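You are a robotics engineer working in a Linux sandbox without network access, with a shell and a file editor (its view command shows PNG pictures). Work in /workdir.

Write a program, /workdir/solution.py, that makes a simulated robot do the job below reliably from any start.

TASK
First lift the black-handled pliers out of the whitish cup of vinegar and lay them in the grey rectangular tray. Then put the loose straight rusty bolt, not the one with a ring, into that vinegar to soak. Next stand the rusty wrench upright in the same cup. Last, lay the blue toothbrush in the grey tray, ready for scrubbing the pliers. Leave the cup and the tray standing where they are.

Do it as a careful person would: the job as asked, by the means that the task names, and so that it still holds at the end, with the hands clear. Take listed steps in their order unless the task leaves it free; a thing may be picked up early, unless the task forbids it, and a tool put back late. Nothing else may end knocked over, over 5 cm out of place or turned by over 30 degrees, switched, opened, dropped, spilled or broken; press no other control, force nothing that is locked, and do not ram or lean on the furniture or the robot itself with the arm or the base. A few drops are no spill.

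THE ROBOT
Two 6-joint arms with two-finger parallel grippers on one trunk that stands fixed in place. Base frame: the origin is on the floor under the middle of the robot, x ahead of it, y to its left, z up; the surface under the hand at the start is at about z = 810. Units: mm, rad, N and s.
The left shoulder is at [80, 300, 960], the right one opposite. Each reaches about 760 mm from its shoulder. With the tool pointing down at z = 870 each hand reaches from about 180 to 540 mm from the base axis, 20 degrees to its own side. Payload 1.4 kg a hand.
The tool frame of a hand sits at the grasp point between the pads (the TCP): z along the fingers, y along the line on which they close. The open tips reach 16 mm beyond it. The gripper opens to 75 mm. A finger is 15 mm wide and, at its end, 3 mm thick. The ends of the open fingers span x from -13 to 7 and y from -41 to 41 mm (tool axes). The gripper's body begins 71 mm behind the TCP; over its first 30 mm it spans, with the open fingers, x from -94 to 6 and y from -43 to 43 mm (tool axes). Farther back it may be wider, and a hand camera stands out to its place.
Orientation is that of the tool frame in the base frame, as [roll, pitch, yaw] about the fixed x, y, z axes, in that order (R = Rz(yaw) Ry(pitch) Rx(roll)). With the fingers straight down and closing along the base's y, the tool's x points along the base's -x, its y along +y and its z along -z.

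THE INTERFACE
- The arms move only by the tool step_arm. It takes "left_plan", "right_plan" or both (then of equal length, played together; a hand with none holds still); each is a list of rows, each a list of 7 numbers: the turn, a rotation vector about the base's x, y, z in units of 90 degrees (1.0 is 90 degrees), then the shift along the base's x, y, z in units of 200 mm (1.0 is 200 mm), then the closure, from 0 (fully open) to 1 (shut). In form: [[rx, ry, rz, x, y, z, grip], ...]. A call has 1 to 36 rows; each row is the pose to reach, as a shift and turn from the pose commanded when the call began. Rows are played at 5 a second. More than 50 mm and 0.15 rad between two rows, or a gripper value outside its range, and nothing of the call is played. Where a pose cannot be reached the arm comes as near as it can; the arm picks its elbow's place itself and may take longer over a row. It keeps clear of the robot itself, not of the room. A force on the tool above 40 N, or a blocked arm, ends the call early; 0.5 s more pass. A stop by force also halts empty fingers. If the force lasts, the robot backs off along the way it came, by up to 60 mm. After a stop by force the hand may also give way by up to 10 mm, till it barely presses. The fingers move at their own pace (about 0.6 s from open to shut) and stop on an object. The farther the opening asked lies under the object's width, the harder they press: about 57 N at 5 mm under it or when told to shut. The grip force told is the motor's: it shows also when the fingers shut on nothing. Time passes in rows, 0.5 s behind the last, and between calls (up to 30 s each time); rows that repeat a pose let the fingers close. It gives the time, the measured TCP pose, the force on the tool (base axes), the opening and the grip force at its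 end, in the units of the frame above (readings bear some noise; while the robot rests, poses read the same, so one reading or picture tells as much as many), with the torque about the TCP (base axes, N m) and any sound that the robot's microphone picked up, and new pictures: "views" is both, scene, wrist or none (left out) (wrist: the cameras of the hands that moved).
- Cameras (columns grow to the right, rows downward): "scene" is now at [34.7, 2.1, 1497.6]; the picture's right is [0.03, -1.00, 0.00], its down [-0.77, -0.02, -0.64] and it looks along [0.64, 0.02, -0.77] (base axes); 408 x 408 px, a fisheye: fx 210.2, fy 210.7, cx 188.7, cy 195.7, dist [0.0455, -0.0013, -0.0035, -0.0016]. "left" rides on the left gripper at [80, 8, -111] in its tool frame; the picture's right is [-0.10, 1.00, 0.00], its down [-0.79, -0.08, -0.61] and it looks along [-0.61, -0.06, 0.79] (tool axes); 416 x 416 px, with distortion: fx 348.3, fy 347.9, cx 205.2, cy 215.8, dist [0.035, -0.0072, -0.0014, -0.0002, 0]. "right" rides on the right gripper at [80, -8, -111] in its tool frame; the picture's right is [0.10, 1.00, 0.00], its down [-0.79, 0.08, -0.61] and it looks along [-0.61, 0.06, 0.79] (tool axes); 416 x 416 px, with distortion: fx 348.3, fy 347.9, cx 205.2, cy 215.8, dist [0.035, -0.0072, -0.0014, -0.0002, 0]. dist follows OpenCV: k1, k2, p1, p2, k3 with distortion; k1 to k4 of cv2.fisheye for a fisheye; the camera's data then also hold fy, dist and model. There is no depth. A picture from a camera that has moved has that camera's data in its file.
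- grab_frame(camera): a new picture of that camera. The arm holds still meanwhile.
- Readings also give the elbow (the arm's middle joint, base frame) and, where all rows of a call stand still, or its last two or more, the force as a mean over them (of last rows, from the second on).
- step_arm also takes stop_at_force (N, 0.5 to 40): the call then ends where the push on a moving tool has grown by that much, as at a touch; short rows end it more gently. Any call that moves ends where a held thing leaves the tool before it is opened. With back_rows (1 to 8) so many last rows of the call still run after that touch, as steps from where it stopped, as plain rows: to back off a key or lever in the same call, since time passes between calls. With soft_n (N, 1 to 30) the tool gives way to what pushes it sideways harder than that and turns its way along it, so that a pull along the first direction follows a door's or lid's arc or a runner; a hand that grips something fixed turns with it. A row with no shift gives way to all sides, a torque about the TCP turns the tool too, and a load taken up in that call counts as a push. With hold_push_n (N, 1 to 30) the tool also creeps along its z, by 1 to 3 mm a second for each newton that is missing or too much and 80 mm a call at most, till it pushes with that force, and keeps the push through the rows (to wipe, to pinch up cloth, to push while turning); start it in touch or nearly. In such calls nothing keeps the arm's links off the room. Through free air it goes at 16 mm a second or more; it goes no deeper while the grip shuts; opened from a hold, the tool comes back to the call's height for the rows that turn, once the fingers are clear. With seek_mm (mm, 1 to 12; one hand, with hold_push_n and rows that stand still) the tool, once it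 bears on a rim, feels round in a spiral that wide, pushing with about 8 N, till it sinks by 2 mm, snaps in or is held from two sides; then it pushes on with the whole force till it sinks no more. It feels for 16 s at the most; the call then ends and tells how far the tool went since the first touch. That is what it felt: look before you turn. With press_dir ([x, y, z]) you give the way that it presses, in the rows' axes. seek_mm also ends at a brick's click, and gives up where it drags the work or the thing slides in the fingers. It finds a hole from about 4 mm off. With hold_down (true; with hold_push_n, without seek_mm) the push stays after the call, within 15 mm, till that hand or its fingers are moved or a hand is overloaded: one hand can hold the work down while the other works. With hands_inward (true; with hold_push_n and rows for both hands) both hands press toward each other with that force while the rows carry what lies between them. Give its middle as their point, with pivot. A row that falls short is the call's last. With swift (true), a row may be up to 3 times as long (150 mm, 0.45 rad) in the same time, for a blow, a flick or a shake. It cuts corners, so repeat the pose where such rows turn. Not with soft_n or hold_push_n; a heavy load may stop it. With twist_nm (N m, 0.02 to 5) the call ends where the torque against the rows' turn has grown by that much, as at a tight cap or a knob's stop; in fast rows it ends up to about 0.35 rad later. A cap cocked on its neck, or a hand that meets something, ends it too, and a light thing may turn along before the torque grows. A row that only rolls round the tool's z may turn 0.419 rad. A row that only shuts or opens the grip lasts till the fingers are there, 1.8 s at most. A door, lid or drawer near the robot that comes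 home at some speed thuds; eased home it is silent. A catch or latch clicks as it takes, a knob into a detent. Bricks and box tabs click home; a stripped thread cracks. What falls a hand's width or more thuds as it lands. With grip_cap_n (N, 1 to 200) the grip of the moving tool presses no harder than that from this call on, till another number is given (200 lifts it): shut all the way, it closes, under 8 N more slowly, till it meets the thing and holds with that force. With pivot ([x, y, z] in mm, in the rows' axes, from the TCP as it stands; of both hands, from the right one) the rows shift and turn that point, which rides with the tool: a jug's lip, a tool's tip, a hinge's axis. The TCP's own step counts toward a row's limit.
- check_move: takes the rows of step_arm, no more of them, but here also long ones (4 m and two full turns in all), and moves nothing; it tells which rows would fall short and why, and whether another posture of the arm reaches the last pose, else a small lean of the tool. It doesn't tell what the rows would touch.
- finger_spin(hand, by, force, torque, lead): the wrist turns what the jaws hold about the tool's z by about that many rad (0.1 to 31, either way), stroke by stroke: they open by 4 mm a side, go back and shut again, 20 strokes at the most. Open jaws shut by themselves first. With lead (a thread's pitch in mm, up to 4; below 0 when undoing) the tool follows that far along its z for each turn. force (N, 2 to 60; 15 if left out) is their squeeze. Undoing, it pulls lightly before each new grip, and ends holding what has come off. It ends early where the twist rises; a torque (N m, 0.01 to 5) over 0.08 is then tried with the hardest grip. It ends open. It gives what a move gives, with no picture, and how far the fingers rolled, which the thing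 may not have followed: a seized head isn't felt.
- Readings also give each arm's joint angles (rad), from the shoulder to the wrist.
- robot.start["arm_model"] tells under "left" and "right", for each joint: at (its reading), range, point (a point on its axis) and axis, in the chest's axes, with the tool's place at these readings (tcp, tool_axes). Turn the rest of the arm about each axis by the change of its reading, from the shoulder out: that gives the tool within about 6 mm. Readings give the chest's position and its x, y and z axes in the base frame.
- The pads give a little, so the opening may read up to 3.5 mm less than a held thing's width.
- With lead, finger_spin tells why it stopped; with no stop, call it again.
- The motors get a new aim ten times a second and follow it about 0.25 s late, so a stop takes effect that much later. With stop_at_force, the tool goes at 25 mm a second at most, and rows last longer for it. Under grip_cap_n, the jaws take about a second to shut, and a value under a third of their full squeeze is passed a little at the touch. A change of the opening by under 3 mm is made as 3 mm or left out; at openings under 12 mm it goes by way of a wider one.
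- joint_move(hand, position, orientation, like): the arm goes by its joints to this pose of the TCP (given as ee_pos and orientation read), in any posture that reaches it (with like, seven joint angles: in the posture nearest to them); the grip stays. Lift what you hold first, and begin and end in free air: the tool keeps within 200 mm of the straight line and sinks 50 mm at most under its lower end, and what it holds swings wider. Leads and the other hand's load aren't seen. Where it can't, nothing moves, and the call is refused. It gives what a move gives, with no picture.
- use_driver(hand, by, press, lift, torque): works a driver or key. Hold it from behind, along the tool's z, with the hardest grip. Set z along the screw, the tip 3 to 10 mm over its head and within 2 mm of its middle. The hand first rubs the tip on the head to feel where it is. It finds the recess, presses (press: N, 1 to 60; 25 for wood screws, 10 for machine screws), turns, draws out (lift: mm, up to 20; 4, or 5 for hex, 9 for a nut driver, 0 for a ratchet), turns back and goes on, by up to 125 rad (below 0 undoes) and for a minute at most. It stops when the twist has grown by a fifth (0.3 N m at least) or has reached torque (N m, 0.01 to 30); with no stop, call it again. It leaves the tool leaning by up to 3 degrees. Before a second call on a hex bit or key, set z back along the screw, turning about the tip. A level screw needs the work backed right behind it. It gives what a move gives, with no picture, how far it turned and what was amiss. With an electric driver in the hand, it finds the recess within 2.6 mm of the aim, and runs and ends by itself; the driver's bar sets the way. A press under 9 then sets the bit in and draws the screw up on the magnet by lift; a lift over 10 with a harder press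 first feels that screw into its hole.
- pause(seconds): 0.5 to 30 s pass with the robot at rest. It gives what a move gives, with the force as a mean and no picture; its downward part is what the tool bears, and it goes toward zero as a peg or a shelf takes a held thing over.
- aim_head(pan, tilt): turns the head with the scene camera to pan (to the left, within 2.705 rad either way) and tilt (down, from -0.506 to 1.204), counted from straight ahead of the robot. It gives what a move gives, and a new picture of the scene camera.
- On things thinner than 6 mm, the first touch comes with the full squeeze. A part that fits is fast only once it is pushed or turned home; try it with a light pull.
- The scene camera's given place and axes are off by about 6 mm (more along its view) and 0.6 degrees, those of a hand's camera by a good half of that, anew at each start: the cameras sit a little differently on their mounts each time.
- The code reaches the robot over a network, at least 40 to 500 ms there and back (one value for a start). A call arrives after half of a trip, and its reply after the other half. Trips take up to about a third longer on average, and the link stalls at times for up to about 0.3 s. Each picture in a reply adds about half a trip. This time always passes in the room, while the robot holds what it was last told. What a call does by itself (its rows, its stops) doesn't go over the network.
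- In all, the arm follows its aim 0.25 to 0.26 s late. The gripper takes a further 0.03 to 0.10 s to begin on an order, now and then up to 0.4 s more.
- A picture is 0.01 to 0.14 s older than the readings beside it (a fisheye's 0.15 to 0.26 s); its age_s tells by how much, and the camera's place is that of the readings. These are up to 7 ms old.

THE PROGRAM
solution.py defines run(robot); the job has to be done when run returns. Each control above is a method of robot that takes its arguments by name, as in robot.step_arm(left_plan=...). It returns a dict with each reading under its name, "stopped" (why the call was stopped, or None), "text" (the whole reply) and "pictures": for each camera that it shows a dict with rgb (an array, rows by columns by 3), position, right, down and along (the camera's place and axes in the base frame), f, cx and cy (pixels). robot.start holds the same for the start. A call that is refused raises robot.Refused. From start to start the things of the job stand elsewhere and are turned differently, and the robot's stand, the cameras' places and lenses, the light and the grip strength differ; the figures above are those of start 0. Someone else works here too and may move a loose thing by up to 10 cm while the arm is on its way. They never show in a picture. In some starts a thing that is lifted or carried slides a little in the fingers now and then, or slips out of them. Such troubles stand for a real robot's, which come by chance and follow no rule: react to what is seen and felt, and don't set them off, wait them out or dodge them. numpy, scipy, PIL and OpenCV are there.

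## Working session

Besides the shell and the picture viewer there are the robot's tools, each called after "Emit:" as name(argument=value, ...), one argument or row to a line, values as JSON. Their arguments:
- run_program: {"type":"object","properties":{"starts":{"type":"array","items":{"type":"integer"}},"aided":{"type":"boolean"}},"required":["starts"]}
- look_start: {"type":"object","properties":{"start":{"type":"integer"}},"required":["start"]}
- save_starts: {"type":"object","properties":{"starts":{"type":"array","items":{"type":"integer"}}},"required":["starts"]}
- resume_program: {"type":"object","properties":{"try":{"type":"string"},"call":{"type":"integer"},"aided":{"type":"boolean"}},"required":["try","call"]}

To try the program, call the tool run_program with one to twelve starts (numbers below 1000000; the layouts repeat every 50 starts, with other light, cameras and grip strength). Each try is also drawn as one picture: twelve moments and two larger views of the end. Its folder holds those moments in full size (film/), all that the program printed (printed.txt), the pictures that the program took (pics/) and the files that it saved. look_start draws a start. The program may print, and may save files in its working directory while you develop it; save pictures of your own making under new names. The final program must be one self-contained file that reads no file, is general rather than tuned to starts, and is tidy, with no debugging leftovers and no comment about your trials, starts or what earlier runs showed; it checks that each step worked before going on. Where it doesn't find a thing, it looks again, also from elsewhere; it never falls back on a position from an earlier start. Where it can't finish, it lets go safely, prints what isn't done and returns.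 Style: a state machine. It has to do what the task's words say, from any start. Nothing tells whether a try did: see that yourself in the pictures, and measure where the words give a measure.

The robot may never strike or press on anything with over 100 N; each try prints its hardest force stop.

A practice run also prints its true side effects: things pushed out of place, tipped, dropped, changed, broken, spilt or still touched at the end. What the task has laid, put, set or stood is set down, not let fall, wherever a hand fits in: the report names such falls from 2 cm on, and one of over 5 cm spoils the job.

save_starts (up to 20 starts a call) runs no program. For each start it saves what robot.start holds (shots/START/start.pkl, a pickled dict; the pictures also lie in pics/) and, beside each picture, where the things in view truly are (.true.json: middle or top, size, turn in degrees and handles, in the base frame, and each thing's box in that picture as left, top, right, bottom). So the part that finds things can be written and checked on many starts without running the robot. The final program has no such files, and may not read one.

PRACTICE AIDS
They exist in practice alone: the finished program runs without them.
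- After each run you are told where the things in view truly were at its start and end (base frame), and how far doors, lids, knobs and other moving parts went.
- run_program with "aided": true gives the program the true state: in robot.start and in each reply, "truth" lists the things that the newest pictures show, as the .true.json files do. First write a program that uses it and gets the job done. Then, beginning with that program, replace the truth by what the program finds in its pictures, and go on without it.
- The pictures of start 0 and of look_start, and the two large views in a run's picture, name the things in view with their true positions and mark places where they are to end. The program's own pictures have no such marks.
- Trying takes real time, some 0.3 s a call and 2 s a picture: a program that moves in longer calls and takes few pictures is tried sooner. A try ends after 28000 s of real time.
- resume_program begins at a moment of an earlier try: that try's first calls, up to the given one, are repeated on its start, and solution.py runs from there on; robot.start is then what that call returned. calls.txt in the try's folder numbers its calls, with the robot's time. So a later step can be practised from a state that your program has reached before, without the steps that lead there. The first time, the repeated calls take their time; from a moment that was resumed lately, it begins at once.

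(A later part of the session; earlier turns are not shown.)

```bash
cd /workdir && cat src/40_calibration.py src/50_shapes.py src/55_vision.py
```

```text
# ------------------------------------------------------------- calibration
# The joints read up to some degrees off, and arms and cameras sit a little off their mounts.
# All this is fitted so that the grain of the table lands in the same place from every view.

EXPECTED_ERROR = np.r_[np.array([0.3, 1.2, 0.8, 3, 3, 4]) * DEG,    # joints
                       3, 3, 4, np.full(3, 0.35 * DEG),             # camera
                       6, 4, 4, np.array([0.5, 0.8, 0.01]) * DEG]   # arm


def nudge(six):
    return Pose(six[:3], turn(six[3:]))


def finger_tips(views, tool):
    """Where a hand's camera sees its two open fingertips, which stay dark in every picture."""
    grey = np.sort([view.rgb.mean(-1) for view in views], 0)[-2]
    tips = []
    for expected in views[0].project(tool.carry(FINGER_APEX * [[1, 1, 1], [1, -1, 1]])):
        corner = expected.astype(int) - 36
        patch = cv2.resize(grey[corner[1]:, corner[0]:][:80, :72], None, fx=4, fy=4)
        dark = patch < np.percentile(patch, [4, 75]).mean()
        _, labels, stats, _ = cv2.connectedComponentsWithStats(dark.astype(np.uint8))
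        rows, columns = np.nonzero(labels == 1 + stats[1:, cv2.CC_STAT_AREA].argmax())
        apex = columns[rows < rows.min() + 12].mean(), rows.min()
        tips.append(corner + (np.array(apex) - 1.5) / 4)
    return np.array(tips)


def grain_features(view, step):
    """Distinctive spots of the table top: their places, their rays and what they look like."""
    chart = Chart((240, -720), (1000, 720), step)
    reach = norm(chart.points - view.pose.p)
    height = view.pose.p[2] - TABLE
    usable = view.sees(chart.points) & (reach < 2.3 * height) & (reach < 2.2 * step * view.focal[0])
    if usable.sum() < 2000:
        return None
    chart = Chart(chart.points[usable].min(0), chart.points[usable].max(0) + step / 2, step)
    left, top, width, height = cv2.boundingRect(usable.astype(np.uint8))
    usable = usable[top:top + height, left:left + width]
    grey = sample(view.rgb.mean(-1), view.project(chart.points))
    weight = usable.astype(np.float32)
    shade = blur(grey * weight, 25) / np.maximum(blur(weight, 25), 1e-3)
    flat = np.where(usable, np.clip(128 + 260 * (grey / np.maximum(shade, 1) - 1), 0, 255), 128)
    inner = cv2.erode(usable.astype(np.uint8), np.ones((9, 9), np.uint8))
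    spots, looks = cv2.SIFT_create(2500, contrastThreshold=0.012).detectAndCompute(flat.astype(np.uint8), inner)
    if len(spots) < 20:
        return None
    places = chart.place(*np.array([spot.pt for spot in spots]).T - 0.25)
    return places, unit((places - view.pose.p) @ view.pose.R), looks


def shared_rays(first, second, within):
    """The rays of the spots that two views have in common."""
    (places_a, rays_a, looks_a), (places_b, rays_b, looks_b) = first, second
    gap = (looks_a ** 2).sum(1)[:, None] + (looks_b ** 2).sum(1) - 2 * looks_a @ looks_b.T
    gap[cdist(places_a, places_b) > within] = 1e9
    best, runner_up = np.partition(gap, 1, axis=1)[:, :2].T
    a = np.flatnonzero((best < 0.55 * runner_up) & (best < 300 ** 2))
    b = gap.argmin(1)[a]
    if len(a) < 12:
        return None
    _, agree = cv2.findHomography(places_a[a, :2], places_b[b, :2], cv2.RANSAC, 1.5)
    keep = np.flatnonzero(agree) if agree is not None else []
    if len(keep) < 10:
        return None
    keep = keep[::len(keep) // 60 + 1]
    return rays_a[a[keep]], rays_b[b[keep]]


def calibrate_arms(rig, views):
    """Fits both arms to their sweep pictures. Returns the typical mismatch left, in mm."""
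    features = [grain_features(view, 1.0) for view in views]
    pairs = [(i, j, shared_rays(features[i], features[j], 70))
             for i, j in itertools.combinations(range(len(views)), 2) if features[i] and features[j]]
    pairs = [(i, j, rays) for i, j, rays in pairs if rays]
    for side in SIDES:
        if sum(side in (views[i].name, views[j].name) for i, j, _ in pairs) < 6:
            raise Trouble(f"the {side} camera sees too little of the table")
    index = np.hstack([np.repeat([[i], [j]], len(rays[0]), 1) for i, j, rays in pairs])
    local = np.hstack([rays for _, _, rays in pairs])
    tip_rays = {}
    for side, arm in rig.arms.items():
        own = [view for view in views if view.name == side]
        tip_rays[side] = own[0].local_rays(finger_tips(own, own[0].pose @ arm.mount.inverse()))

    def adopt(x):
        for arm, errors in zip(rig.arms.values(), x.reshape(2, -1) * EXPECTED_ERROR):
            foot = Pose(FOOT[arm.side], np.eye(3))
            arm.offset, arm.mount = errors[:6], arm.told_mount @ nudge(errors[6:12])
            arm.base = foot @ nudge(errors[12:]) @ foot.inverse()

    def mismatch():
        cameras = [rig.arms[view.name].camera_pose(view.motors, view.trail) for view in views]
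        cameras = Pose(np.array([c.p for c in cameras]), np.array([c.R for c in cameras]))[index]
        spots = hit_table(cameras.p, apply(cameras.R, local))
        return (spots[0] - spots[1])[:, :2]

    def residuals(x):
        adopt(x)
        gaps = mismatch()
        parts = [x, 0.5 * (gaps / (1 + (gaps ** 2).sum(1, keepdims=True)) ** 0.25).ravel()]
        for side, arm in rig.arms.items():
            seen = unit(arm.mount.inverse().carry(FINGER_APEX * [[1, 1, 1], [1, -1, 1]]))
            parts.append((seen - tip_rays[side]).ravel() / 0.0012)
        return np.concatenate(parts)

    adopt(least_squares(residuals, np.zeros(2 * len(EXPECTED_ERROR)), max_nfev=20).x)
    for view in views:
        view.pose = rig.arms[view.name].camera_pose(view.motors, view.trail)
    return np.median(norm(mismatch()))


# ------------------------------------------------------------------ shapes
# A thing is known by points of its outline. At each of them the colour should change in a
# known way from inside to outside. The colours below weigh the logarithms of R, G and B.

RUST = np.array([2.0, -2.0, -0.6]) / 0.75
BLUE = np.array([-1.0, 0.0, 1.0]) / 0.35
BLACK = np.array([-0.5, -0.3, -0.2]) / 0.55
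WHITE = np.array([0.2, 0.3, 0.5]) / 0.12


def edges(points, outward, along, width, height, colour):
    """One part of an outline: a row for each point, on a core of elliptic cross-section."""
    count = len(points)
    return np.hstack([np.broadcast_to(np.reshape(a, (-1, n)), (count, n)) for a, n in
                      ((points, 3), (unit(outward), 3), (along, 3), (width, 1), (height, 1), (colour, 3))])


def flanks(colour, stations, step=5.0):
    """Both sides of a rod, given by stations (x, y, half width, half height)."""
    stations = np.array(stations, float)
    length = np.r_[0, np.cumsum(norm(np.diff(stations[:, :2], axis=0)))]
    marks = np.linspace(0, length[-1], math.ceil(length[-1] / step) + 1)
    x, y, width, height = (np.interp(marks, length, column) for column in stations.T)
    along = unit(np.gradient(vec(x, y, 0), axis=0))
    return [edges(vec(x, y, 0), sign * np.cross(EZ, along), along, width, height, colour) for sign in (1, -1)]


def knob(colour, x, y, width, height, degrees):
    """A rounded end, seen in the given directions from its middle."""
    outward = heading(np.array(degrees) * DEG)
    return edges(vec(x, y, np.zeros(len(outward))), outward, np.zeros(3), width, height, colour)


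def rim(half_length, half_width, radius, z, count):
    """The thin bright rim of a vessel: a rectangle with rounded corners."""
    angle = np.arange(0.5, 720) * 0.5 * DEG
    ring = np.sign(heading(angle)) * [half_length - radius, half_width - radius, 0] + radius * heading(angle)
    ring = np.vstack([ring, ring[:1]])
    outer, inner = flanks(WHITE, np.c_[ring[:, :2], np.full((len(ring), 2), 1.2)],
                          norm(np.diff(ring, axis=0)).sum() / count)
    outer[:, 2] = inner[:, 2] = z
    return [np.vstack(halves) for halves in zip(np.array_split(outer, 4), np.array_split(inner, 4))]


class Shape:
    """An outline in parts that count equally, and the frame's pose when the thing lies."""

    def __init__(self, parts, height=0.0, slope=0.0, period=2 * math.pi):
        rows = np.vstack(parts)
        self.points, self.outward, self.along = rows[:, :3], rows[:, 3:6], rows[:, 6:9]
        self.width, self.height, self.colour = rows[:, 9], rows[:, 10], rows[:, 11:]
        self.weight = np.concatenate([np.full(len(part), 1 / len(part)) for part in parts]) / len(parts)
        radius = np.maximum(np.minimum(self.width, self.height), 1)
        centres = self.points + self.outward * np.maximum(self.width - radius, 0)[:, None]
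        self.solid = balls(centres, radius)[np.unique(np.rint(centres / 5), axis=0, return_index=True)[1]]
        self.reach = (norm(self.solid[:, :2]) + self.solid[:, 3]).max()
        self.rest = Pose(EZ * height, about(1, slope))
        self.period = period          # the turn after which it looks the same
        self.is_rim = period < 2 * math.pi

    def at(self, x, y, yaw, floor=TABLE):
        return lying(x, y, yaw, floor) @ self.rest


def handle(sign, upto=9):
    stations = [(-76, 24.7, 4.1, 4.1), (-65, 27, 4.2, 4.2), (-52, 29.2, 4.6, 4.6), (-41, 29.5, 4.8, 4.8),
                (-30, 27.3, 5, 5), (-18, 22, 5, 5), (-7, 15.5, 4.6, 4.6)]
    return flanks(BLACK, np.array(stations[:upto]) * [1, sign, 1, 1], 4.0)


def handle_end(sign):
    return knob(BLACK, -76, 24.7 * sign, 4.1, 4.1, (150, 180, 210))


BOLT = Shape([*flanks(RUST, [(-28, 0, 5, 5), (39, 0, 5, 5)]), knob(RUST, 40.5, 0, 2, 5, (-8, 0, 8)),
              np.vstack([*flanks(RUST, [(-37, 0, 12, 12), (-36, 0, 12, 12)]),
                         knob(RUST, -36, 0, 6.5, 12, (172, 177, 183, 188))])],
             height=8.4, slope=5.2 * DEG)
WRENCH = Shape([*flanks(RUST, [(-58, 0, 6, 2.5), (52, 0, 7, 2.5)], 7.0),
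                knob(RUST, -75, 0, 12, 6, range(60, 301, 30)),
                np.vstack([knob(RUST, 73, 0, 14.5, 3, (-120, -90, -60, -40, 60, 90, 120)),
                           knob(-RUST, 75, 0, 6.3, 0, (-90, 90, 165, 195))])], height=4)
BRUSH = Shape([*flanks(BLUE, [(-69, 0, 7, 5.5), (-50, 0, 7.4, 5.8), (-2, 0, 5.8, 5)]),
               np.vstack([knob(BLUE, -71, 0, 2, 0, (175, 185)), knob(BLUE, 0, 0, 2, 0, (-5, 5))]),
               np.vstack([*flanks(WHITE, [(10, 0, 4.6, 4), (50, 0, 3.8, 3), (66, 0, 6.2, 3), (88, 0, 6.2, 3)]),
                          knob(WHITE, 89, 0, 6, 3, (-40, 0, 40)), knob(WHITE, -88, 0, 7, 5, range(90, 271, 45))])],
              height=6)
PLIERS = Shape([np.vstack(handle(1)), np.vstack(handle(-1)),
                np.vstack([handle_end(1), handle_end(-1), knob(BLACK, 77, 0, 2, 2, (-10, 0, 10))]),
                *flanks(BLACK, [(16, 0, 10, 4), (28, 0, 11, 4.5), (38, 0, 11, 4.5), (48, 0, 9, 4), (74, 0, 2.5, 2)])],
               height=5.5)
HANDLES = Shape([np.vstack(handle(sign, upto)) for sign in (1, -1) for upto in (2, 5)]
                + [handle_end(1), handle_end(-1)])

CUP_HEIGHT, CUP_RADIUS, CUP_FLOOR_RADIUS = 134.0, 45.5, 33.0
TRAY_HEIGHT, TRAY_HALF = 45.0, np.array([120.0, 65.0])
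CUP = Shape(rim(CUP_RADIUS - 1.2, CUP_RADIUS - 1.2, CUP_RADIUS - 1.2, CUP_HEIGHT - 1.2, 40), period=0.01)
TRAY = Shape(rim(*TRAY_HALF - 1.6, 18, TRAY_HEIGHT - 1.2, 56), period=math.pi)


@dataclass(eq=False)
class Item:
    """A thing to be moved."""
    name: str
    shape: Shape
    goal: str
    weight: float      # N
    sure: float        # the match from which it counts as found
    lean: float        # how far the fingers may lean without one of them riding over it
    grips: tuple       # (x from, x to, width there, flip, cost); see grasp()
    shoulders: tuple   # (x, half height) where it widens, which the fingers have to miss


THE_PLIERS = Item("pliers", PLIERS, "tray", weight=1.5, sure=0.6, lean=12 * DEG,
                  grips=((18, 26, 22, 0, 0), (24, 34, 22, math.pi, 0)), shoulders=((7, 4),))
THE_BOLT = Item("bolt", BOLT, "cup", weight=0.5, sure=0.78, lean=20 * DEG,
                grips=((15, 24, 10, 0, 0), (-15, 5, 10, math.pi, 0)), shoulders=((-35, 11),))
THE_WRENCH = Item("wrench", WRENCH, "cup", weight=0.8, sure=0.65, lean=5 * DEG,
                  grips=((40, 49, 16, 0, 0), (-54, -44, 13.5, math.pi, 1)), shoulders=((64, 4), (-67, 5)))
THE_BRUSH = Item("toothbrush", BRUSH, "tray", weight=0.2, sure=0.55, lean=20 * DEG,
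                 grips=((-25, -8, 14, 0, 0), (-25, -8, 14, math.pi, 0)), shoulders=((-90, 5),))
ITEMS = (THE_PLIERS, THE_BOLT, THE_WRENCH, THE_BRUSH)


# ------------------------------------------------------------------ vision

def outline_match(shape, poses, view, softness=1.0):
    """How well each outline point shows in a view (-1 to 1), and whether it is in sight."""
    eye = apply(flipped(poses.R), view.pose.p - poses.p)[..., None, :]
    pixel = norm(shape.points - eye)[..., None] / view.focal[0]
    ray = unit(shape.points - eye)
    along = unit(shape.along - (shape.along * ray).sum(-1, keepdims=True) * ray)
    normal = unit(shape.outward - sum((shape.outward * axis).sum(-1, keepdims=True) * axis for axis in (ray, along)))
    radius = np.hypot(shape.width * norm(normal[..., :2]), shape.height * normal[..., 2])[..., None]
    margin = 1.8 * softness * pixel
    inner = np.maximum(radius - margin, 0)
    spots = [view.project(poses.carry(shape.points + normal * r)) for r in (inner, np.maximum(radius, margin / 2) + margin)]
    inside, outside = (sample(view.tones(softness), uv) for uv in spots)
    seen = np.minimum(*(sample(view.free, uv) for uv in spots))
    return np.tanh(((inside - outside) * shape.colour).sum(-1)), seen


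def match(shape, poses, views, softness=1.0):
    """The mean match of a shape at each pose. What no view shows counts as a poor match."""
    matches, seen = np.array([outline_match(shape, poses, view, softness) for view in views]).swapaxes(0, 1)
    return (((matches * seen).sum(0) + 0.05) / (seen.sum(0) + 0.15)) @ shape.weight / 0.9


def fit(shape, views, pose_of, guess, spread, tries=200, doubt=0.0):
    """The parameters near a guess at which pose_of puts the shape where the views show it, and the match.

    The doubt is what a unit of each parameter has to gain in the match.
    """
    best, spread = np.array(guess, float), np.array(spread, float)
    for softness, count in zip((3, 2.5, 2, 1.5, 1, 1, 1, 1), (3, 2, 1, 1, 1, 1, 1, 1)):
        trial = np.vstack([best, best + spread * RANDOM.uniform(-1, 1, (count * tries, len(best)))])
        scores = match(shape, pose_of(*trial.T), views, softness) - np.abs(trial * doubt).sum(-1)
        best, spread = trial[scores.argmax()], spread * 0.55
    return best, scores.max()


def credit(shape, pose, view):
    """The match of that part of a shape which a view shows; 0 if it shows too little."""
    matches, seen = outline_match(shape, pose, view)
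    share = seen @ shape.weight
    return (matches * seen) @ shape.weight / max(share, 0.4)


def clearest(views, shape, pose, count=3):
    """The few views that show a shape at this pose largest."""
    points = pose.carry(shape.points)
    size = [view.sees(points).mean() ** 2 * view.focal[0] / norm(view.pose.p - pose.p) for view in views]
    return [views[i] for i in np.argsort(size)[::-1][:count]]


def edge_evidence(shape, views, chart, sectors):
    """For each outward direction, how much every spot of a chart looks like the shape's edge."""
    colour = shape.colour[0].astype(np.float32)
    evidence, seen = np.zeros((sectors,) + chart.points.shape[:2], np.float32), 0.3
    for view in views:
        uv = view.project(chart.points)
        steepness = (view.pose.p[2] - chart.points[..., 2]) / norm(chart.points - view.pose.p)
        weight = cv2.erode(sample(view.free, uv), np.ones((5, 5))) * steepness.astype(np.float32) ** 2
        tone = blur(sample(view.tones(1.0), uv) @ colour, 0.6)
        seen = seen + weight
        for k in range(sectors // 2):
            dx, dy, _ = 1.8 * heading(2 * math.pi * k / sectors)
            ahead, behind = (cv2.warpAffine(tone, np.array([[1, 0, s * dy], [0, 1, s * dx]]), tone.shape[::-1])
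                             for s in (-1, 1))
            if shape.is_rim:
                evidence[[k, k + sectors // 2]] += weight * (np.tanh(tone - ahead) + np.tanh(tone - behind))
            else:
                evidence[[k, k + sectors // 2]] += weight * np.tanh([behind - ahead, ahead - behind])
    return maximum_filter(evidence / seen, (1, 2, 2))


def survey(shape, views, low, high, count=6):
    """The most promising places (x, y, yaw) of a lying shape within a rectangle of the table."""
    main = (shape.colour == shape.colour[0]).all(1)
    outward, step, sectors = shape.outward[main], 2.0, 24
    outline = shape.points[main] + outward * shape.width[main, None] * (not shape.is_rim)
    reach = norm(outline[:, :2]).max()
    border = int(reach / step) + 2
    chart = Chart(np.subtract(low, border * step), np.add(high, border * step), step,
                  TABLE + shape.rest.p[2] + outline[0, 2])
    evidence = edge_evidence(shape, views, chart, sectors)
    rows, columns = np.array(evidence.shape[1:]) - 2 * border
    top, top_yaw = np.full((rows, columns), -1.0), np.zeros((rows, columns))
    for yaw in np.arange(0, shape.period, 5 / reach):
        cells = np.rint(outline @ about(2, yaw).T / step).astype(int) + border
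        sector = np.rint((np.arctan2(outward[:, 1], outward[:, 0]) + yaw) * sectors / (2 * math.pi))
        score = np.zeros((rows, columns), np.float32)
        for (i, j, _), k, weight in zip(cells, sector.astype(int) % sectors, shape.weight[main]):
            score = cv2.scaleAdd(evidence[k, i:i + rows, j:j + columns], weight, score)
        top_yaw[score > top] = yaw
        top = np.maximum(top, score)
    peaks = np.argwhere((top == maximum_filter(top, 21)) & (top > 0))
    peaks = peaks[np.argsort(-top[tuple(peaks.T)])[:count]]
    return [(*chart.points[i + border, j + border, :2], top_yaw[i, j]) for i, j in peaks]


def find_lying(shape, views, low=TABLE_LOW, high=TABLE_HIGH):
    """Where a shape may lie within a rectangle of the table: (match, pose), the best first."""
    middle = shape.points[(shape.colour == shape.colour[0]).all(1), 0]
    middle = (middle.min() + middle.max()) / 2
    found = []
    for x, y, yaw in survey(shape, views, low, high):
        near = clearest(views, shape, shape.at(x, y, yaw), 5 if shape.is_rim else 3)
        guesses = [(x, y, yaw)]
        if not shape.is_rim:
            guesses.append((x + 2 * middle * math.cos(yaw), y + 2 * middle * math.sin(yaw), yaw + math.pi))
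        fits = [fit(shape, near, shape.at, guess, (6, 6, 8 / shape.reach), 60) for guess in guesses]
        best, score = max(fits, key=lambda result: result[1])
        found.append((score, shape.at(*best)))
    return sorted(found, key=lambda result: -result[0])


def find_again(shape, place, view, within=12.0):
    """A lying shape's pose near a known place, and its credit in the view."""
    floor = place.p[2] - shape.rest.p[2]

    def pose_of(x, y, yaw):
        return shape.at(x, y, yaw, floor)

    pose = pose_of(*fit(shape, [view], pose_of, (*place.p[:2], place.yaw), (within, within, within / shape.reach))[0])
    return credit(shape, pose, view), pose


def find_handles(cup, views):
    """The match and the pose of pliers that stand in a cup."""
    def pose_of(azimuth, out, aside, up, lean, skew):
        R = about(2, azimuth) @ about(1, math.pi / 2 + lean) @ about(2, skew)
        return Pose(cup.p + apply(about(2, azimuth), vec(out, aside, up)) + 80 * R[..., 0], R)

    fits = [fit(HANDLES, views, pose_of, (azimuth, 34, 0, 152, 0.37, 0), (0.3, 5, 12, 2, 0.05, 0.08), 30)
            for azimuth in np.arange(12) * math.pi / 6]
    best, score = fit(HANDLES, views, pose_of, max(fits, key=lambda result: result[1])[0], (0.1, 4, 4, 3, 0.06, 0.06))
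    return score, pose_of(*best)


def find_in_cup(item, cup, views):
    """The match and the pose of the bolt or the wrench, leaning in a cup.

    The bolt shows through the mouth as a dark bar, the wrench as a rusty one above the vinegar.
    """
    if item is THE_BOLT:
        colour, beside, leans_at, shown, ranges = 2 * BLACK, 8, 72, (16, 80), [(-22, -2), (-8, 8), (24, 38)]
    else:
        colour, beside, leans_at, shown, ranges = RUST, 11, 128, (100, 150), [(-28, 28), (-20, 20), (0, 44)]

    def axis(azimuth, foot_out, foot_aside, top_out):
        foot = apply(about(2, azimuth), vec(foot_out, foot_aside, 0))
        return cup.p + foot + 6 * EZ, unit(top_out[..., None] * heading(azimuth) + leans_at * EZ - foot)

    def evidence(*parameters):
        """The summed match of the bar's points, and how many of them the views show."""
        foot, up = (part[:, None] for part in axis(*parameters))
        points = foot + up * np.linspace(*shown, 12)[:, None]
        depth = np.maximum(TABLE + CUP_HEIGHT - points[..., 2:], 0)
        total = count = 0
        for view in views:
            ray = points - view.pose.p
            in_mouth = norm((points + ray * depth / ray[..., 2:] - cup.p)[..., :2]) < CUP_RADIUS - 5
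            seen = view.sees(points) & (in_mouth | (depth[..., 0] == 0))
            across = unit(np.cross(ray, up))
            left, middle, right = (sample(view.tones(1.5), view.project(points + k * across)) @ colour
                                   for k in (-beside, 0, beside))
            total += (np.tanh(middle - np.maximum(left, right)) * seen).sum(-1)
            count += seen.sum(-1)
        return total, count

    best = minimise(lambda *how: -evidence(*how)[0], [(-math.pi, math.pi), *ranges], size=1000)[1][:, None]
    (total,), (count,) = evidence(*best)
    (foot,), (up,) = axis(*best)
    axes = about(2, math.atan2(up[1], up[0])) @ about(1, -math.asin(up[2]))
    return total / (count + 6), Pose(foot - item.shape.points[:, 0].min() * up, axes)


def find_held(shape, tool, hold, view):
    """The credit and the pose in the tool frame of a held shape, which may have slid or pivoted."""
    pad = Pose(vec(0, 0, 10), np.eye(3))

    def slipped(x, y, z, pitch, yaw):
        return pad @ Pose(np.zeros(3), about(1, pitch) @ about(2, yaw)) @ pad.inverse().shifted(vec(x, y, z)) @ hold

    searches = [(0, (5, 2, 5, 0.06, 0.02))] + [(pitch, (18, 2, 7, 0.2, 0.02)) for pitch in (0, -0.35, 0.35, -0.7, 0.7)]
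    fits = [fit(shape, [view], lambda *how: tool @ slipped(*how), (0, 0, 0, pitch, 0), spread, 120,
                doubt=(0.004, 0.004, 0.004, 0.3, 0.3)) for pitch, spread in searches]
    seen = slipped(*max(fits, key=lambda result: result[1])[0])
    return credit(shape, tool @ seen, view), seen
```

```bash
cd /workdir && cat src/60_room.py src/70_planning.py
```

```text
# ---------------------------------------------------------------- the room

CUP_FLOOR, TRAY_FLOOR = TABLE + 4, TABLE + 2.5


def wall_gap(outside, above):
    """The distance from a thin upright wall, of points so far outside it and above its rim."""
    return np.hypot(outside, np.maximum(above, 0))


def outside_cup(cup, points):
    share = np.clip((points[..., 2] - TABLE) / CUP_HEIGHT, 0, 1)
    return norm(points[..., :2] - cup.p[:2]) - (CUP_FLOOR_RADIUS + share * (CUP_RADIUS - 1.5 - CUP_FLOOR_RADIUS))


def outside_tray(tray, points):
    corner = np.abs((points - tray.p) @ tray.R[:, :2]) - (TRAY_HALF - 2 - 18)
    taper = 5 * np.clip(1 - (points[..., 2] - TABLE) / TRAY_HEIGHT, 0, 1)
    return norm(np.maximum(corner, 0)) + np.minimum(corner.max(-1), 0) - 18 + taper


def joined(*solids):
    """Several (centres, radii) as one."""
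    shape = np.broadcast_shapes(*[centres.shape[:-2] for centres, _ in solids])
    return (np.concatenate([np.broadcast_to(c, shape + c.shape[-2:]) for c, _ in solids], -2),
            np.concatenate([radii for _, radii in solids]))


def placed(solid, pose):
    return pose.carry(solid[:, :3]), solid[:, 3]


def hand_solid(tool, opening):
    return placed(np.vstack([balls(finger_points(opening), 0), PALM]), tool)


def lowest(solid):
    return (solid[0][..., 2] - solid[1]).min(-1)


def between(first, second):
    """The gap between a stack of solids and a single one."""
    (centres, radii), (others, their_radii) = first, second
    flat = centres.reshape(-1, 3)
    gaps = np.concatenate([(cdist(part, others) - their_radii).min(1)
                           for part in np.array_split(flat, len(flat) // 1000 + 1)])
    return (gaps.reshape(centres.shape[:-1]) - radii).min(-1)


class Room:
    """What is known of the things on the table."""

    def __init__(self):
        self.cup = self.tray = None
        self.other_cups = []
        self.places = {}      # the pose of each item that is not in a hand
        self.blocked = []     # spots of the cup's floor that the wrench did not get down to
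        self.poor_viewpoints = []
        self.chart = Chart((200, -700), (900, 700), 4.0)
        self.clutter = None

    def map_clutter(self, views):
        """Marks where the table is unseen or not bare: a hole, a thing, its edge."""
        tones = []
        for view in views:
            seen = view.sees(self.chart.points)
            tone = sample(view.tones(2.0), view.project(self.chart.points)).mean(-1)
            tones.append(np.ma.masked_array(tone - np.percentile(tone[seen], 75) if seen.any() else tone, ~seen))
        dark = np.ma.median(np.ma.stack(tones), axis=0).filled(-1) < -0.4
        self.clutter = blur((dark | (self.chart.points[..., 0] < TABLE_LOW[0] + 20)).astype(np.float32), 4)

    def clutter_at(self, points):
        return 1 - sample(1 - self.clutter, (points[..., 1::-1] - self.chart.low[::-1]) / self.chart.step)

    def gap(self, solid, ignoring=()):
        """How far a solid is from everything that stands or lies on the table."""
        centres, radii = solid
        gaps = [np.full(centres.shape[:-1], 200.0)]
        height = centres[..., 2] - TABLE
        if self.cup:
            gaps.append(wall_gap(outside_cup(self.cup, centres), height - CUP_HEIGHT) - 1.5)
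        if self.tray:
            gaps.append(wall_gap(outside_tray(self.tray, centres), height - TRAY_HEIGHT) - 1)
        gaps += [wall_gap(np.maximum(outside_cup(cup, centres), 0), height - CUP_HEIGHT) - 10
                 for cup in self.other_cups]
        gap = (np.min(gaps, 0) - radii).min(-1)
        things = [placed(item.shape.solid, place) for item, place in self.places.items() if item not in ignoring]
        return np.minimum(gap, between(solid, joined(*things))) if things else gap

    def in_cup(self, place):
        return outside_cup(self.cup, place.p) < 0 and abs(place.R[2, 0]) > 0.5

    def in_tray(self, item, place):
        return outside_tray(self.tray, placed(item.shape.solid, place)[0]).max() < 4

    def floor_under(self, point):
        return TRAY_FLOOR if self.tray and outside_tray(self.tray, point) < 0 else TABLE


# ---------------------------------------------------------------- planning
# Every plan is the minimum of a cost over a few parameters. A cost of IMPOSSIBLE or more
# means that a joint limit or a needed gap is not kept.

IMPOSSIBLE = 1000.0
PAD = 0.5            # tool x of the middle of the pads' ends
BACKGROUND = 745.0   # the x from which on other things may stand
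BOLT_HEAD = vec(-36, 0, 0)
HANDLE_GRIP = -65.0  # where along the pliers the fingers take the handles


def shortfall(value, need, wish, weight):
    """No cost from the wished value up, the weight at the needed one, IMPOSSIBLE below that."""
    lack = np.maximum(wish - value, 0) / (wish - need)
    return np.where(lack > 1, IMPOSSIBLE * lack, weight * lack ** 2)


def reach_cost(arm, *tools):
    return shortfall(np.min([arm.slack(arm.solve(tool)) for tool in tools], 0), 0.03, 0.25, 4)


def arm_solid(arm, q, opening=None):
    """Hand, load and links of an arm at the joints q."""
    tool = arm.tool(q)
    load = [placed(arm.held.shape.solid, tool @ arm.hold)] if arm.held else []
    return joined(hand_solid(tool, arm.opening if opening is None else opening), arm.links(q), *load)


def free_gap(room, arm, q):
    """The gap that an arm on its way keeps from the table, the things and the other arm."""
    solid, other = arm_solid(arm, q), arm.rig.other(arm)
    centres, radii = arm_solid(other, other.joints)
    return np.min([room.gap(solid), lowest(solid) - TABLE,
                   between(solid, (centres[::4], radii[::4] + 45))], 0)


def hand_cost(room, tool, opening, ignoring, need=3.0):
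    """The cost of a hand's nearness to things, where only its fingertips may touch the table."""
    return (shortfall(room.gap(hand_solid(tool, opening), ignoring), need, need + 12, 6)
            + shortfall(lowest(placed(PALM, tool)) - TABLE, 6, 25, 4))


def plan_path(room, arm, goal):
    """A joint path to a goal, bowed as far as it takes to keep clear of everything."""
    start = arm.joints
    count = int(np.abs((goal - start) * LEVER).max() / 30) + 8
    t = np.linspace(0, 1, count)
    bows = np.stack([np.sin(math.pi * t ** 0.6), np.sin(math.pi * (1 - t) ** 0.6)], -1)
    straight = np.linspace(start, goal, count)
    ends = free_gap(room, arm, straight[[0, -1]])
    allowed = np.minimum(np.minimum(ends[0] + 150 * t, ends[1] + 150 * (1 - t)) - 2, 25)

    def bowed(swivel, *bends):
        shoulder, elbow = (np.stack(bends[i::2], -1) @ bows.T for i in (0, 1))
        swing = swivel[:, None] * np.sin(math.pi * t)
        return straight + np.stack([swing, shoulder, elbow, -shoulder - elbow, 0 * swing, 0 * swing], -1)

    def cost(*parameters):
        paths = bowed(*parameters)
        return (shortfall((free_gap(room, arm, paths) - allowed).min(-1), -12, 0, 30)
                + shortfall(arm.slack(paths[:, 1:-1]).min(-1), -0.06, 0, 5) + 10 * norm(np.array(parameters).T) ** 2)

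    if cost(*np.zeros((5, 1)))[0] < 1:
        return straight
    least, best = minimise(cost, [(-0.3, 0.3)] + [(-0.6, 0.2), (-0.5, 0.5)] * 2, size=32, rounds=6)
    if least >= IMPOSSIBLE:
        raise Trouble(f"the {arm.side} arm has no clear way")
    return bowed(*best[:, None])[0]


def plan_escape(room, arm, wish):
    """The end of a straight move that takes the hand and its load away from all it is near."""
    here = arm.pose

    def end(x, y, z, tip):
        return Pose(here.p + vec(x, y, z), here.R @ about(1, tip))

    def cost(x, y, z, tip):
        q = arm.solve(here.towards(end(x, y, z, tip)[:, None], np.linspace(0.08, 1, 9)))
        gaps = free_gap(room, arm, q)
        return (shortfall(gaps[:, -1], 0.4 * wish, wish, 60) + (np.maximum(4 - gaps, 0) ** 2).sum(-1)
                + shortfall(arm.slack(q[:, 3:]).min(-1), -0.03, 0.15, 4)
                + z / 60 + (x ** 2 + y ** 2) / 30 ** 2 + (tip / 0.2) ** 2)

    return end(*minimise(cost, [(-70, 70), (-70, 70), (10, 200), (-0.4, 0.4)], size=64, rounds=8)[1])


def plan_view(room, arm, points, distance=260, steepness=60 * DEG, across=None, keep_off=None):
    """A tool pose from which an arm's camera sees the points, if it can across the given plane."""
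    centre = points.mean(0)
    aim = np.array([0, -0.27, 1])
    straighten = about(0, -math.atan2(-aim[1], aim[2]))
    joints = arm.joints

    def camera(azimuth, dip, span, roll):
        R = about(2, azimuth) @ about(1, math.pi / 2 + dip) @ about(2, math.pi / 2 + roll)
        return Pose(centre - span[..., None] * R[..., 2], R @ straighten)

    def cost(azimuth, dip, span, roll):
        eye = camera(azimuth, dip, span, roll)
        q = arm.solve(eye @ arm.mount.inverse())
        seen = sample(arm.lens.free, arm.lens.pixels(eye.inverse().carry(points))).mean(-1)
        sight = centre + unit(eye.p - centre)[:, None] * np.arange(70, 200, 10)[:, None], np.zeros(13)
        other = arm.rig.other(arm)
        hidden = np.minimum(room.gap(sight, ITEMS), between(sight, hand_solid(other.pose, other.opening)))
        hand = hand_solid(arm.tool(q), FULL_OPENING)[0]
        before_shelf = np.maximum(BACKGROUND - hand[..., 0], hand[..., 2] - TABLE - 160).min(-1)
        total = (shortfall(before_shelf, 0, 20, 2) + shortfall(arm.slack(q), 0.03, 0.2, 2)
                 + shortfall(free_gap(room, arm, q), 20, 45, 4) + 0.3 * norm(q - joints)
                 + 25 * (1 - seen) + ((span - distance) / 70) ** 2 + ((dip - steepness) / (14 * DEG)) ** 2
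                 + 5 * np.clip(1 - hidden / 20, 0, 1)
                 + sum(8 * np.maximum(1 - norm(eye.p - spot) / 140, 0) for spot in room.poor_viewpoints))
        if across is not None:
            total += 12 * (1 - (unit(eye.p - centre) @ across) ** 2)
        if keep_off is not None:
            total += shortfall(between(arm_solid(arm, q), keep_off), 55, 100, 5)
        return total

    facing = bearing(arm.side, centre)
    least, best = minimise(cost, [(facing - 1.6, facing + 1.6), (10 * DEG, 89 * DEG), (190, 560), (-2.2, 2.2)])
    if least >= IMPOSSIBLE:
        raise Trouble(f"the {arm.side} hand cannot get a view")
    return camera(*best) @ arm.mount.inverse()


def grasp(item, place, grip, station, pitch, lean):
    """The tool pose that takes a lying item, and the item's pose in the tool frame.

    The fingers close across the item at x = station, their ends on the floor. They are pitched
    along the item and lean across it; the camera is on the item's -x side unless flipped.
    """
    _, _, width, flip, _ = grip
    axes = tool_axes(flip, pitch)
    R = about(2, place.yaw) @ about(0, lean) @ axes
    point = place.p + np.asarray(station)[..., None] * place.R[..., 0]
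    floor = place.p[..., 2] - item.shape.rest.p[2]
    drop = -(R[..., 2, :] @ finger_points(width)[:18].T).min(-1)
    pad = vec(PAD, 0, np.maximum((floor + drop + PAD * R[..., 2, 0] - point[..., 2]) / -R[..., 2, 2], 0))
    turned = flipped(axes) @ item.shape.rest.R
    return Pose(point - apply(R, pad), R), Pose(pad - np.asarray(station)[..., None] * turned[..., 0], turned)


def grasp_cost(room, arm, item, place, grip, station, pitch, lean):
    tool, hold = grasp(item, place, grip, station, pitch, lean)
    depth = hold.p[..., 2] + station * hold.R[..., 2, 0]
    x, _, z = np.moveaxis(hold.carry(np.array([(x, 0, s * h) for x, h in item.shoulders for s in (1, -1)])), -1, 0)
    beside = np.maximum(x - FINGER_FRONT, np.interp(-z, -FINGER[:, 0], FINGER[:, 1]) - x).min(-1)
    return (grip[4] + reach_cost(arm, tool, backed(tool, 75), raised(tool, 50)) + shortfall(beside, 1.5, 5, 2)
            + hand_cost(room, tool, grip[2] + 22, [item]) + shortfall(-depth, -17, -12, 12)
            + (pitch / (25 * DEG)) ** 2 + (1.5 * lean / item.lean) ** 2)


def resting(item, hold, level, roll, slope, floor):
    """The tool pose at which a held item, rolled and sloped from a level pose, meets the floor."""
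    thing = level @ Pose(np.zeros(3), about(1, slope) @ about(0, roll) @ item.shape.rest.R)
    tool = thing @ hold.inverse()
    low = lowest(joined(placed(item.shape.solid, thing), (tool.carry(finger_points(24)[:18]), np.zeros(18))))
    return raised(tool, floor - low)


class IntoTray:
    """Ways of laying an item in the tray."""

    def __init__(self, room, item):
        self.room, self.item = room, item
        self.bounds = [(-35, 35), (-45, 45), (0, 2), (-0.4, 0.4), (-0.8, 0.8), (-0.2, 0.2), (0, 12)]

    def tool(self, arm, hold, x, y, reverse, yaw, roll, slope, height):
        level = self.room.tray @ lying(x, y, yaw + math.pi * (reverse > 1), 0)
        return resting(self.item, hold, level, roll, slope, TRAY_FLOOR + height)

    def entry(self, tool, hold):
        return raised(tool, TRAY_HEIGHT + 30)

    def cost(self, arm, hold, opening, x, y, reverse, yaw, roll, slope, height):
        room, tool = self.room, self.tool(arm, hold, x, y, reverse, yaw, roll, slope, height)
        centres, radii = placed(self.item.shape.solid, tool @ hold)
        inside = -(outside_tray(room.tray, centres) + radii).max(-1)
        total = (reach_cost(arm, tool, self.entry(tool, hold)) + shortfall(inside, 3, 13, 8)
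                 + hand_cost(room, tool, opening + 10, [THE_PLIERS, self.item])
                 + (roll / (13 * DEG)) ** 2 + (slope / (5 * DEG)) ** 2 + height / 2)
        if self.item is THE_PLIERS:
            return total + np.maximum(16 - y * np.sign(room.tray.R[:, 1] @ (room.tray.p - FOOT["right"])), 0) / 8
        if THE_PLIERS in room.places:
            others, their_radii = placed(PLIERS.solid, room.places[THE_PLIERS])
            beside = between((centres * [1, 1, 0], radii), (others * [1, 1, 0], their_radii))
            total += np.clip(6 - beside, 0, 12) * 0.7
        return total


class IntoCup:
    """Ways of lowering an item, free end first, into the cup."""

    def __init__(self, room, item):
        self.room, self.item = room, item
        self.stands = item is THE_WRENCH
        self.bounds = [(-0.9, 0.9), (-0.45, 0.45), (-0.25, 0.25), (-24, 24), (-24, 24), (0, 14 if self.stands else 90)]

    def foot(self, hold):
        """The direction of the item's free end, and that end, in the tool frame."""
        axis = hold.R[..., 0] * np.sign((hold.R[..., 0] * (hold.p - vec(0, 0, 10))).sum(-1))[..., None]
        return axis, hold.p + axis * (self.item.shape.solid[:, 0] + self.item.shape.solid[:, 3]).max()

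    def tool(self, arm, hold, swing, lean, roll, x, y, height):
        axis, foot = self.foot(hold)
        tilt = math.pi / 2 - np.arctan2(axis[..., 2], axis[..., 0]) + lean
        R = tool_axes(bearing(arm.side, self.room.cup.p) + swing, tilt, roll)
        return Pose(self.room.cup.p + vec(x, y, CUP_FLOOR - TABLE + height) - apply(R, foot), R)

    def entry(self, tool, hold):
        foot = tool.p + apply(tool.R, self.foot(hold)[1])
        return raised(tool, TABLE + CUP_HEIGHT + 22 - foot[..., 2])

    def cost(self, arm, hold, opening, swing, lean, roll, x, y, height):
        room, tool = self.room, self.tool(arm, hold, swing, lean, roll, x, y, height)
        centres, radii = placed(self.item.shape.solid, tool @ hold)
        inside, depth = -outside_cup(room.cup, centres) - radii, TABLE + CUP_HEIGHT - centres[..., 2]
        total = (reach_cost(arm, tool, self.entry(tool, hold)) + (swing / 0.6) ** 2
                 + hand_cost(room, tool, opening + 22, [self.item, THE_BOLT], need=4))
        if not self.stands:    # the bolt goes in head first, as its head could catch on the rim
            head = (tool @ hold).carry(BOLT_HEAD[None])[..., 0, 2]
            return (total + shortfall(np.where(depth > -5, inside, 30).min(-1), 5, 14, 6)
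                    + shortfall(TABLE + CUP_HEIGHT - head, 20, 30, 2) + height / 4 + 15 * np.maximum(lean + 0.2, 0))
        # The wrench stays most upright when it leans on the nearest part of the rim.
        offset, up = vec(x, y, 0), -apply(tool.R, self.foot(hold)[0])
        at_foot, at_rim = (np.where(part, inside, 30).min(-1) for part in (depth > 90, np.abs(depth) < 8))
        total += (shortfall(at_foot, 1.5, 6, 6) + shortfall(at_rim, -2, 1, 2) + ((at_rim - 1.5) / 3) ** 2
                  + (norm(up[..., :2] - 0.17 * unit(offset)[..., :2]) / 0.05) ** 2 + height / 2
                  + ((offset * tool.R[..., 1]).sum(-1) / 7) ** 2)
        if THE_BOLT in room.places:
            others, their_radii = placed(BOLT.solid, room.places[THE_BOLT])
            lower = centres * [1, 1, 0] + 100 * EZ * (depth < 90)[..., None]
            total += np.clip(5 - between((lower, radii), (others * [1, 1, 0], their_radii)), 0, 16)
        return total + sum(np.maximum(20 - norm(offset[..., :2] - spot), 0) for spot in room.blocked)


class OntoTable:
    """Ways of laying an item on bare table, handy for the arm that is nearest to its goal."""

    def __init__(self, room, item):
        self.room, self.item = room, item
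        goal = room.tray if item.goal == "tray" else room.cup
        self.next_foot = min(FOOT.values(), key=lambda foot: norm(foot - goal.p))
        self.bounds = [(300, 520), (-420, 420), (-math.pi, math.pi), (-0.4, 0.4), (-0.15, 0.15)]

    def tool(self, arm, hold, x, y, yaw, roll, slope):
        return resting(self.item, hold, lying(x, y, yaw), roll, slope, TABLE)

    def entry(self, tool, hold):
        return raised(tool, 50)

    def spot_cost(self, thing):
        solid = placed(self.item.shape.solid, thing)
        return (shortfall(self.room.gap(solid, [self.item]), 20, 70, 10) + 40 * self.room.clutter_at(solid[0]).max(-1)
                + (np.maximum(norm((thing.p - self.next_foot)[..., :2]) - 400, 0) / 25) ** 2)

    def cost(self, arm, hold, opening, x, y, yaw, roll, slope):
        tool = self.tool(arm, hold, x, y, yaw, roll, slope)
        return (reach_cost(arm, tool, self.entry(tool, hold)) + self.spot_cost(tool @ hold)
                + hand_cost(self.room, tool, opening + 12, [self.item], need=10)
                + (roll / (12 * DEG)) ** 2 + (slope / (5 * DEG)) ** 2)


def plan_grasp(room, arms, item, way, lean):
    """The cheapest arm, grip and (station, pitch, lean) from which the way can be gone, or None."""
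    place, plans = room.places[item], []
    for arm, grip in itertools.product(arms, item.grips):
        bounds = [grip[:2], (-30 * DEG, 52 * DEG), (-lean, lean)]

        def taking(*how):
            return grasp_cost(room, arm, item, place, grip, *how)

        def both(*how):
            hold = grasp(item, place, grip, *how[:3])[1]
            return taking(*how[:3]) + way.cost(arm, hold, grip[2], *how[3:])

        if minimise(taking, bounds, size=48, rounds=4)[0] < IMPOSSIBLE:
            cost, how = minimise(both, bounds + way.bounds, rounds=14)
            plans.append((cost, arm, grip, how[:3]))
    best = min(plans, key=lambda plan: plan[0], default=[IMPOSSIBLE])
    return best[1:] if best[0] < IMPOSSIBLE else None


def plan_release(arm, way, near=None):
    """The tool pose at which the held item is to be let go, if it can near an earlier one; or None."""
    def cost(*how):
        total = way.cost(arm, arm.hold, arm.opening, *how)
        if near:
            tool = way.tool(arm, arm.hold, *how)
            total += norm(tool.p - near.p) / 15 + 2 * norm(tool.R - near.R).sum(-1)
        return total

    least, how = minimise(cost, way.bounds, rounds=16)
    return way.tool(arm, arm.hold, *how) if least < IMPOSSIBLE else None


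def handle_grasp(place, behind, swing, tilt):
    """The tool pose that takes both handles of the standing pliers, with the fingers on the rim."""
    across = place.R[:, 1]
    R = tool_axes(math.atan2(across[1], across[0]) + math.pi * (behind - 0.5) + swing, tilt)
    point = place.p + HANDLE_GRIP * place.R[:, 0]
    tool = Pose(point - apply(R, vec(-3, 0, 3)), R)
    return raised(tool, TABLE + CUP_HEIGHT - (tool.p + apply(R, vec(FINGER_FRONT, 0, 0)))[..., 2])


def plan_handle_grasp(room, arms):
    """The best arm and (behind, swing, tilt) for drawing the pliers out of the cup."""
    place, plans = room.places[THE_PLIERS], []
    for arm, behind in itertools.product(arms, (0, 1)):
        def cost(swing, tilt, back, tip):
            tool = handle_grasp(place, behind, swing, tilt)
            up = Pose(raised(backed(tool, back), 160).p, tool.R @ about(1, -tip))
            body = placed(PALM, tool)
            return (reach_cost(arm, tool, raised(tool, 45), up) + shortfall(room.gap(body, [THE_PLIERS]), 3, 15, 4)
                    + shortfall(lowest(body) - TABLE, 6, 25, 4)
                    + (swing / (5 * DEG)) ** 2 + ((tilt - 80 * DEG) / (8 * DEG)) ** 2 + (back / 15) ** 2 + (tip / 0.2) ** 2)

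        least, how = minimise(cost, [(-0.35, 0.35), (55 * DEG, 90 * DEG), (0, 35), (0, 0.3)], size=64)
        plans.append((least, arm, (behind, *how[:2])))
    least, arm, how = min(plans, key=lambda plan: plan[0])
    if least >= IMPOSSIBLE:
        raise Trouble("the pliers' handles are out of reach")
    return arm, how


def plan_laying_arc(room, arm):
    """Tool poses that set the nose of the hanging pliers on bare table and swing them down flat."""
    way, nose = OntoTable(room, THE_PLIERS), vec(79, 0, 0)
    face_up = about(0, math.pi * (arm.hold.R[2, 2] > 0))
    slopes = np.linspace(66, 4, 12) * DEG

    def arc(x, y, yaw):
        R = about(2, yaw)[..., None, :, :] @ about(1, slopes) @ face_up
        return Pose(vec(x, y, TABLE + 2)[..., None, :] - R @ nose, R)

    def cost(x, y, yaw):
        things = arc(x, y, yaw)[:, [0, 4, 8, 11]]
        tools = things @ arm.hold.inverse()
        return (reach_cost(arm, raised(tools[:, 0], 45), tools[:, 1], tools[:, 2], tools[:, 3])
                + way.spot_cost(things[:, 3]) + hand_cost(room, tools, FULL_OPENING, [THE_PLIERS], need=10).max(-1)
                + norm(things.p[:, 0] - arm.pose.p) / 200)

    least, how = minimise(cost, [(230, 480), (-420, 420), (math.pi - 1.7, math.pi + 1.7)], size=96)
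    if least >= IMPOSSIBLE:
        raise Trouble("there is no room to lay the pliers down")
    return arc(*how) @ arm.hold.inverse()
```

```bash
cd /workdir && cat dev/harness.py && grep -n -i -B6 -A6 "fell short\|out of reach" runs/020_start27/dbg.txt | cut -c1-260 | head -60; grep -n "joint_move" runs/020_start27/calls.txt | cut -c1-300
```

```text
# ---- dev harness
import pickle as _pk, time as _time, traceback as _tb
class _Spy:
    def __init__(s,r): s._r=r; s.start=r.start; s.Refused=r.Refused; s.log=[('start',r.start,{},None)]; s.truth={}; s.tag=''; s._t(r.start); s.fits=[]; s.pics=0
    def _t(s,res):
        for x in res.get('truth') or []: s.truth[x['name']]=x
    def __getattr__(s,n):
        f=getattr(s._r,n)
        def g(**k):
            res=f(**k); s.log.append((s.tag or n,res,k,_state())); s._t(res)
            if res.get('stopped'): dbg('   STOP',len(s.log)-1,res['stopped'])
            return res
        return g
_JOB=[]
def _P(p): return None if p is None else (np.array(p.p),np.array(p.R))
def _state():
    if not _JOB: return None
    j=_JOB[0]
    st={s:dict(trail=a.trail.copy(),offset=a.offset,mount=_P(a.mount),base=_P(a.base),command=a.command,held=a.held and a.held.name,hold=_P(a.hold)) for s,a in j.rig.arms.items()}
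    st['room']=dict(cup=_P(j.room.cup),tray=_P(j.room.tray),places={i.name:_P(p) for i,p in j.room.places.items()},others=[_P(c) for c in j.room.other_cups],target=_P(j.target))
    return st
_dbgf=None
def dbg(*a):
    global _dbgf
    if _dbgf is None: _dbgf=open('dbg.txt','w')
    _dbgf.write(' '.join(str(x) for x in a)+'\n'); _dbgf.flush()
np.set_printoptions(precision=1,suppress=True,linewidth=170)
def _wrap_state(name):
    f=getattr(Job,name)
    def g(self):
        _JOB[:]=[self]; SPY.tag=name; t=_time.process_time(); n=len(SPY.log)
        dbg(name.upper(),self.to_do[0].name if self.to_do else '','call',n,'pic',SPY.pics,'t=%.0f'%self.rig.reply['clock'])
        try: return f(self)
        except Trouble as e: dbg('   TROUBLE',e); raise
        except Exception: dbg(_tb.format_exc()); raise
        finally:
            if _time.process_time()-t>8: dbg('   cpu %.0f'%(_time.process_time()-t))
    setattr(Job,name,g)
for _s in State: _wrap_state(_s.name.lower())
_look=Arm.look
def _look2(self):
    v=_look(self); v.n=len(SPY.log)-1; SPY.pics+=1; return v
Arm.look=_look2
_NAMES={id(globals()[k]):k for k in ('BOLT','WRENCH','BRUSH','PLIERS','HANDLES','CUP','TRAY')}
def _note(kind,shape,score,pose,views,extra=''):
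    SPY.fits.append((kind,_NAMES[id(shape)],score,_P(pose),[v.n for v in views]))
    dbg('   #%d'%(len(SPY.fits)-1),kind,_NAMES[id(shape)],'%.2f'%score,pose.p,'yaw %.0f'%(pose.yaw/DEG),extra)
def _w(name,after):
    f=globals().get(name)
    if f is None: return
    def g(*a,**k):
        r=f(*a,**k); after(r,*a,**k); return r
    globals()[name]=g
_w('find_lying',lambda r,shape,views,*a:r and _note('lying',shape,*r[0],clearest(views,shape,r[0][1]),'next %s'%[round(float(x[0]),2) for x in r[1:3]]))
_w('find_again',lambda r,shape,place,view,*a,**k:_note('again',shape,*r,[view],'moved %s %.1f'%(r[1].p-place.p,wrap(r[1].yaw-place.yaw)/DEG)))
_w('find_handles',lambda r,cup,views:_note('handles',HANDLES,*r,views[:3]))
_w('find_held',lambda r,shape,tool,hold,view:_note('held',shape,r[0],tool@r[1],[view],'slid %s pitch %.0f chg %.0f'%(r[1].p-hold.p,turn_of(r[1].R@hold.R.T)[1]/DEG,change(shape,hold,r[1]))))
_w('find_in_cup',lambda r,item,cup,views,*a:_note('incup',item.shape,*r,views[:3],'tilt %.0f'%(np.arccos(abs(r[1].R[2,0]))/DEG)))
_w('calibrate_arms',lambda r,rig,views:dbg('   mismatch %.2f'%r))
_w('plan_grasp',lambda r,room,arms,item,way,lean:dbg('   grasp',type(way).__name__,r and (r[0].side,item.grips.index(r[1]),r[2]/[1,DEG,DEG])))
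_settle=Arm.settle
def _settle2(self,goal,*a,**k):
    e=self.pose.p-goal.p; n=len(SPY.log); _settle(self,goal,*a,**k); dbg('   settle',e,'->',self.pose.p-goal.p,len(SPY.log)-n)
Arm.settle=_settle2
_grip=Arm.grip
def _grip2(self,opening,*a,**k):
    _grip(self,opening,*a,**k)
    if opening==0: dbg('   closed to',self.opening)
Arm.grip=_grip2
_run=run
def run(robot):
    global SPY
    SPY=_Spy(robot)
    try: _run(SPY)
    finally: _pk.dump(SPY.log,open('log.pkl','wb')); _pk.dump(SPY.fits,open('fits.pkl','wb'))
45-   #18 lying TRAY 0.72 [ 487.8 -162.6  810. ] yaw 97 next [0.4, 0.35]
46-CHOOSE pliers call 85 pic 22 t=227
47-CHOOSE bolt call 85 pic 22 t=227
48-PICK bolt call 85 pic 22 t=227
49-   grasp IntoCup ('left', 0, array([ 24. , -21.8,  16.3]))
50-   #19 again BOLT 0.87 [ 298.1 -216.6  818.4] yaw -163 moved [ 0.9 -0.5  0. ] 0.3
51:   TROUBLE the left arm fell short
52-RECOVER bolt call 92 pic 23 t=250
53-SEEK bolt call 94 pic 23 t=252
54-   #20 lying BOLT 0.97 [ 296.6 -217.3  818.4] yaw -163 next [0.48, 0.44]
55-CHOOSE bolt call 99 pic 24 t=271
56-PICK bolt call 99 pic 24 t=271
57-   grasp IntoCup ('left', 0, array([ 23.7, -16.1,  15.8]))
91:91 249.8 s joint_move
111:111 300.9 s joint_move
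```

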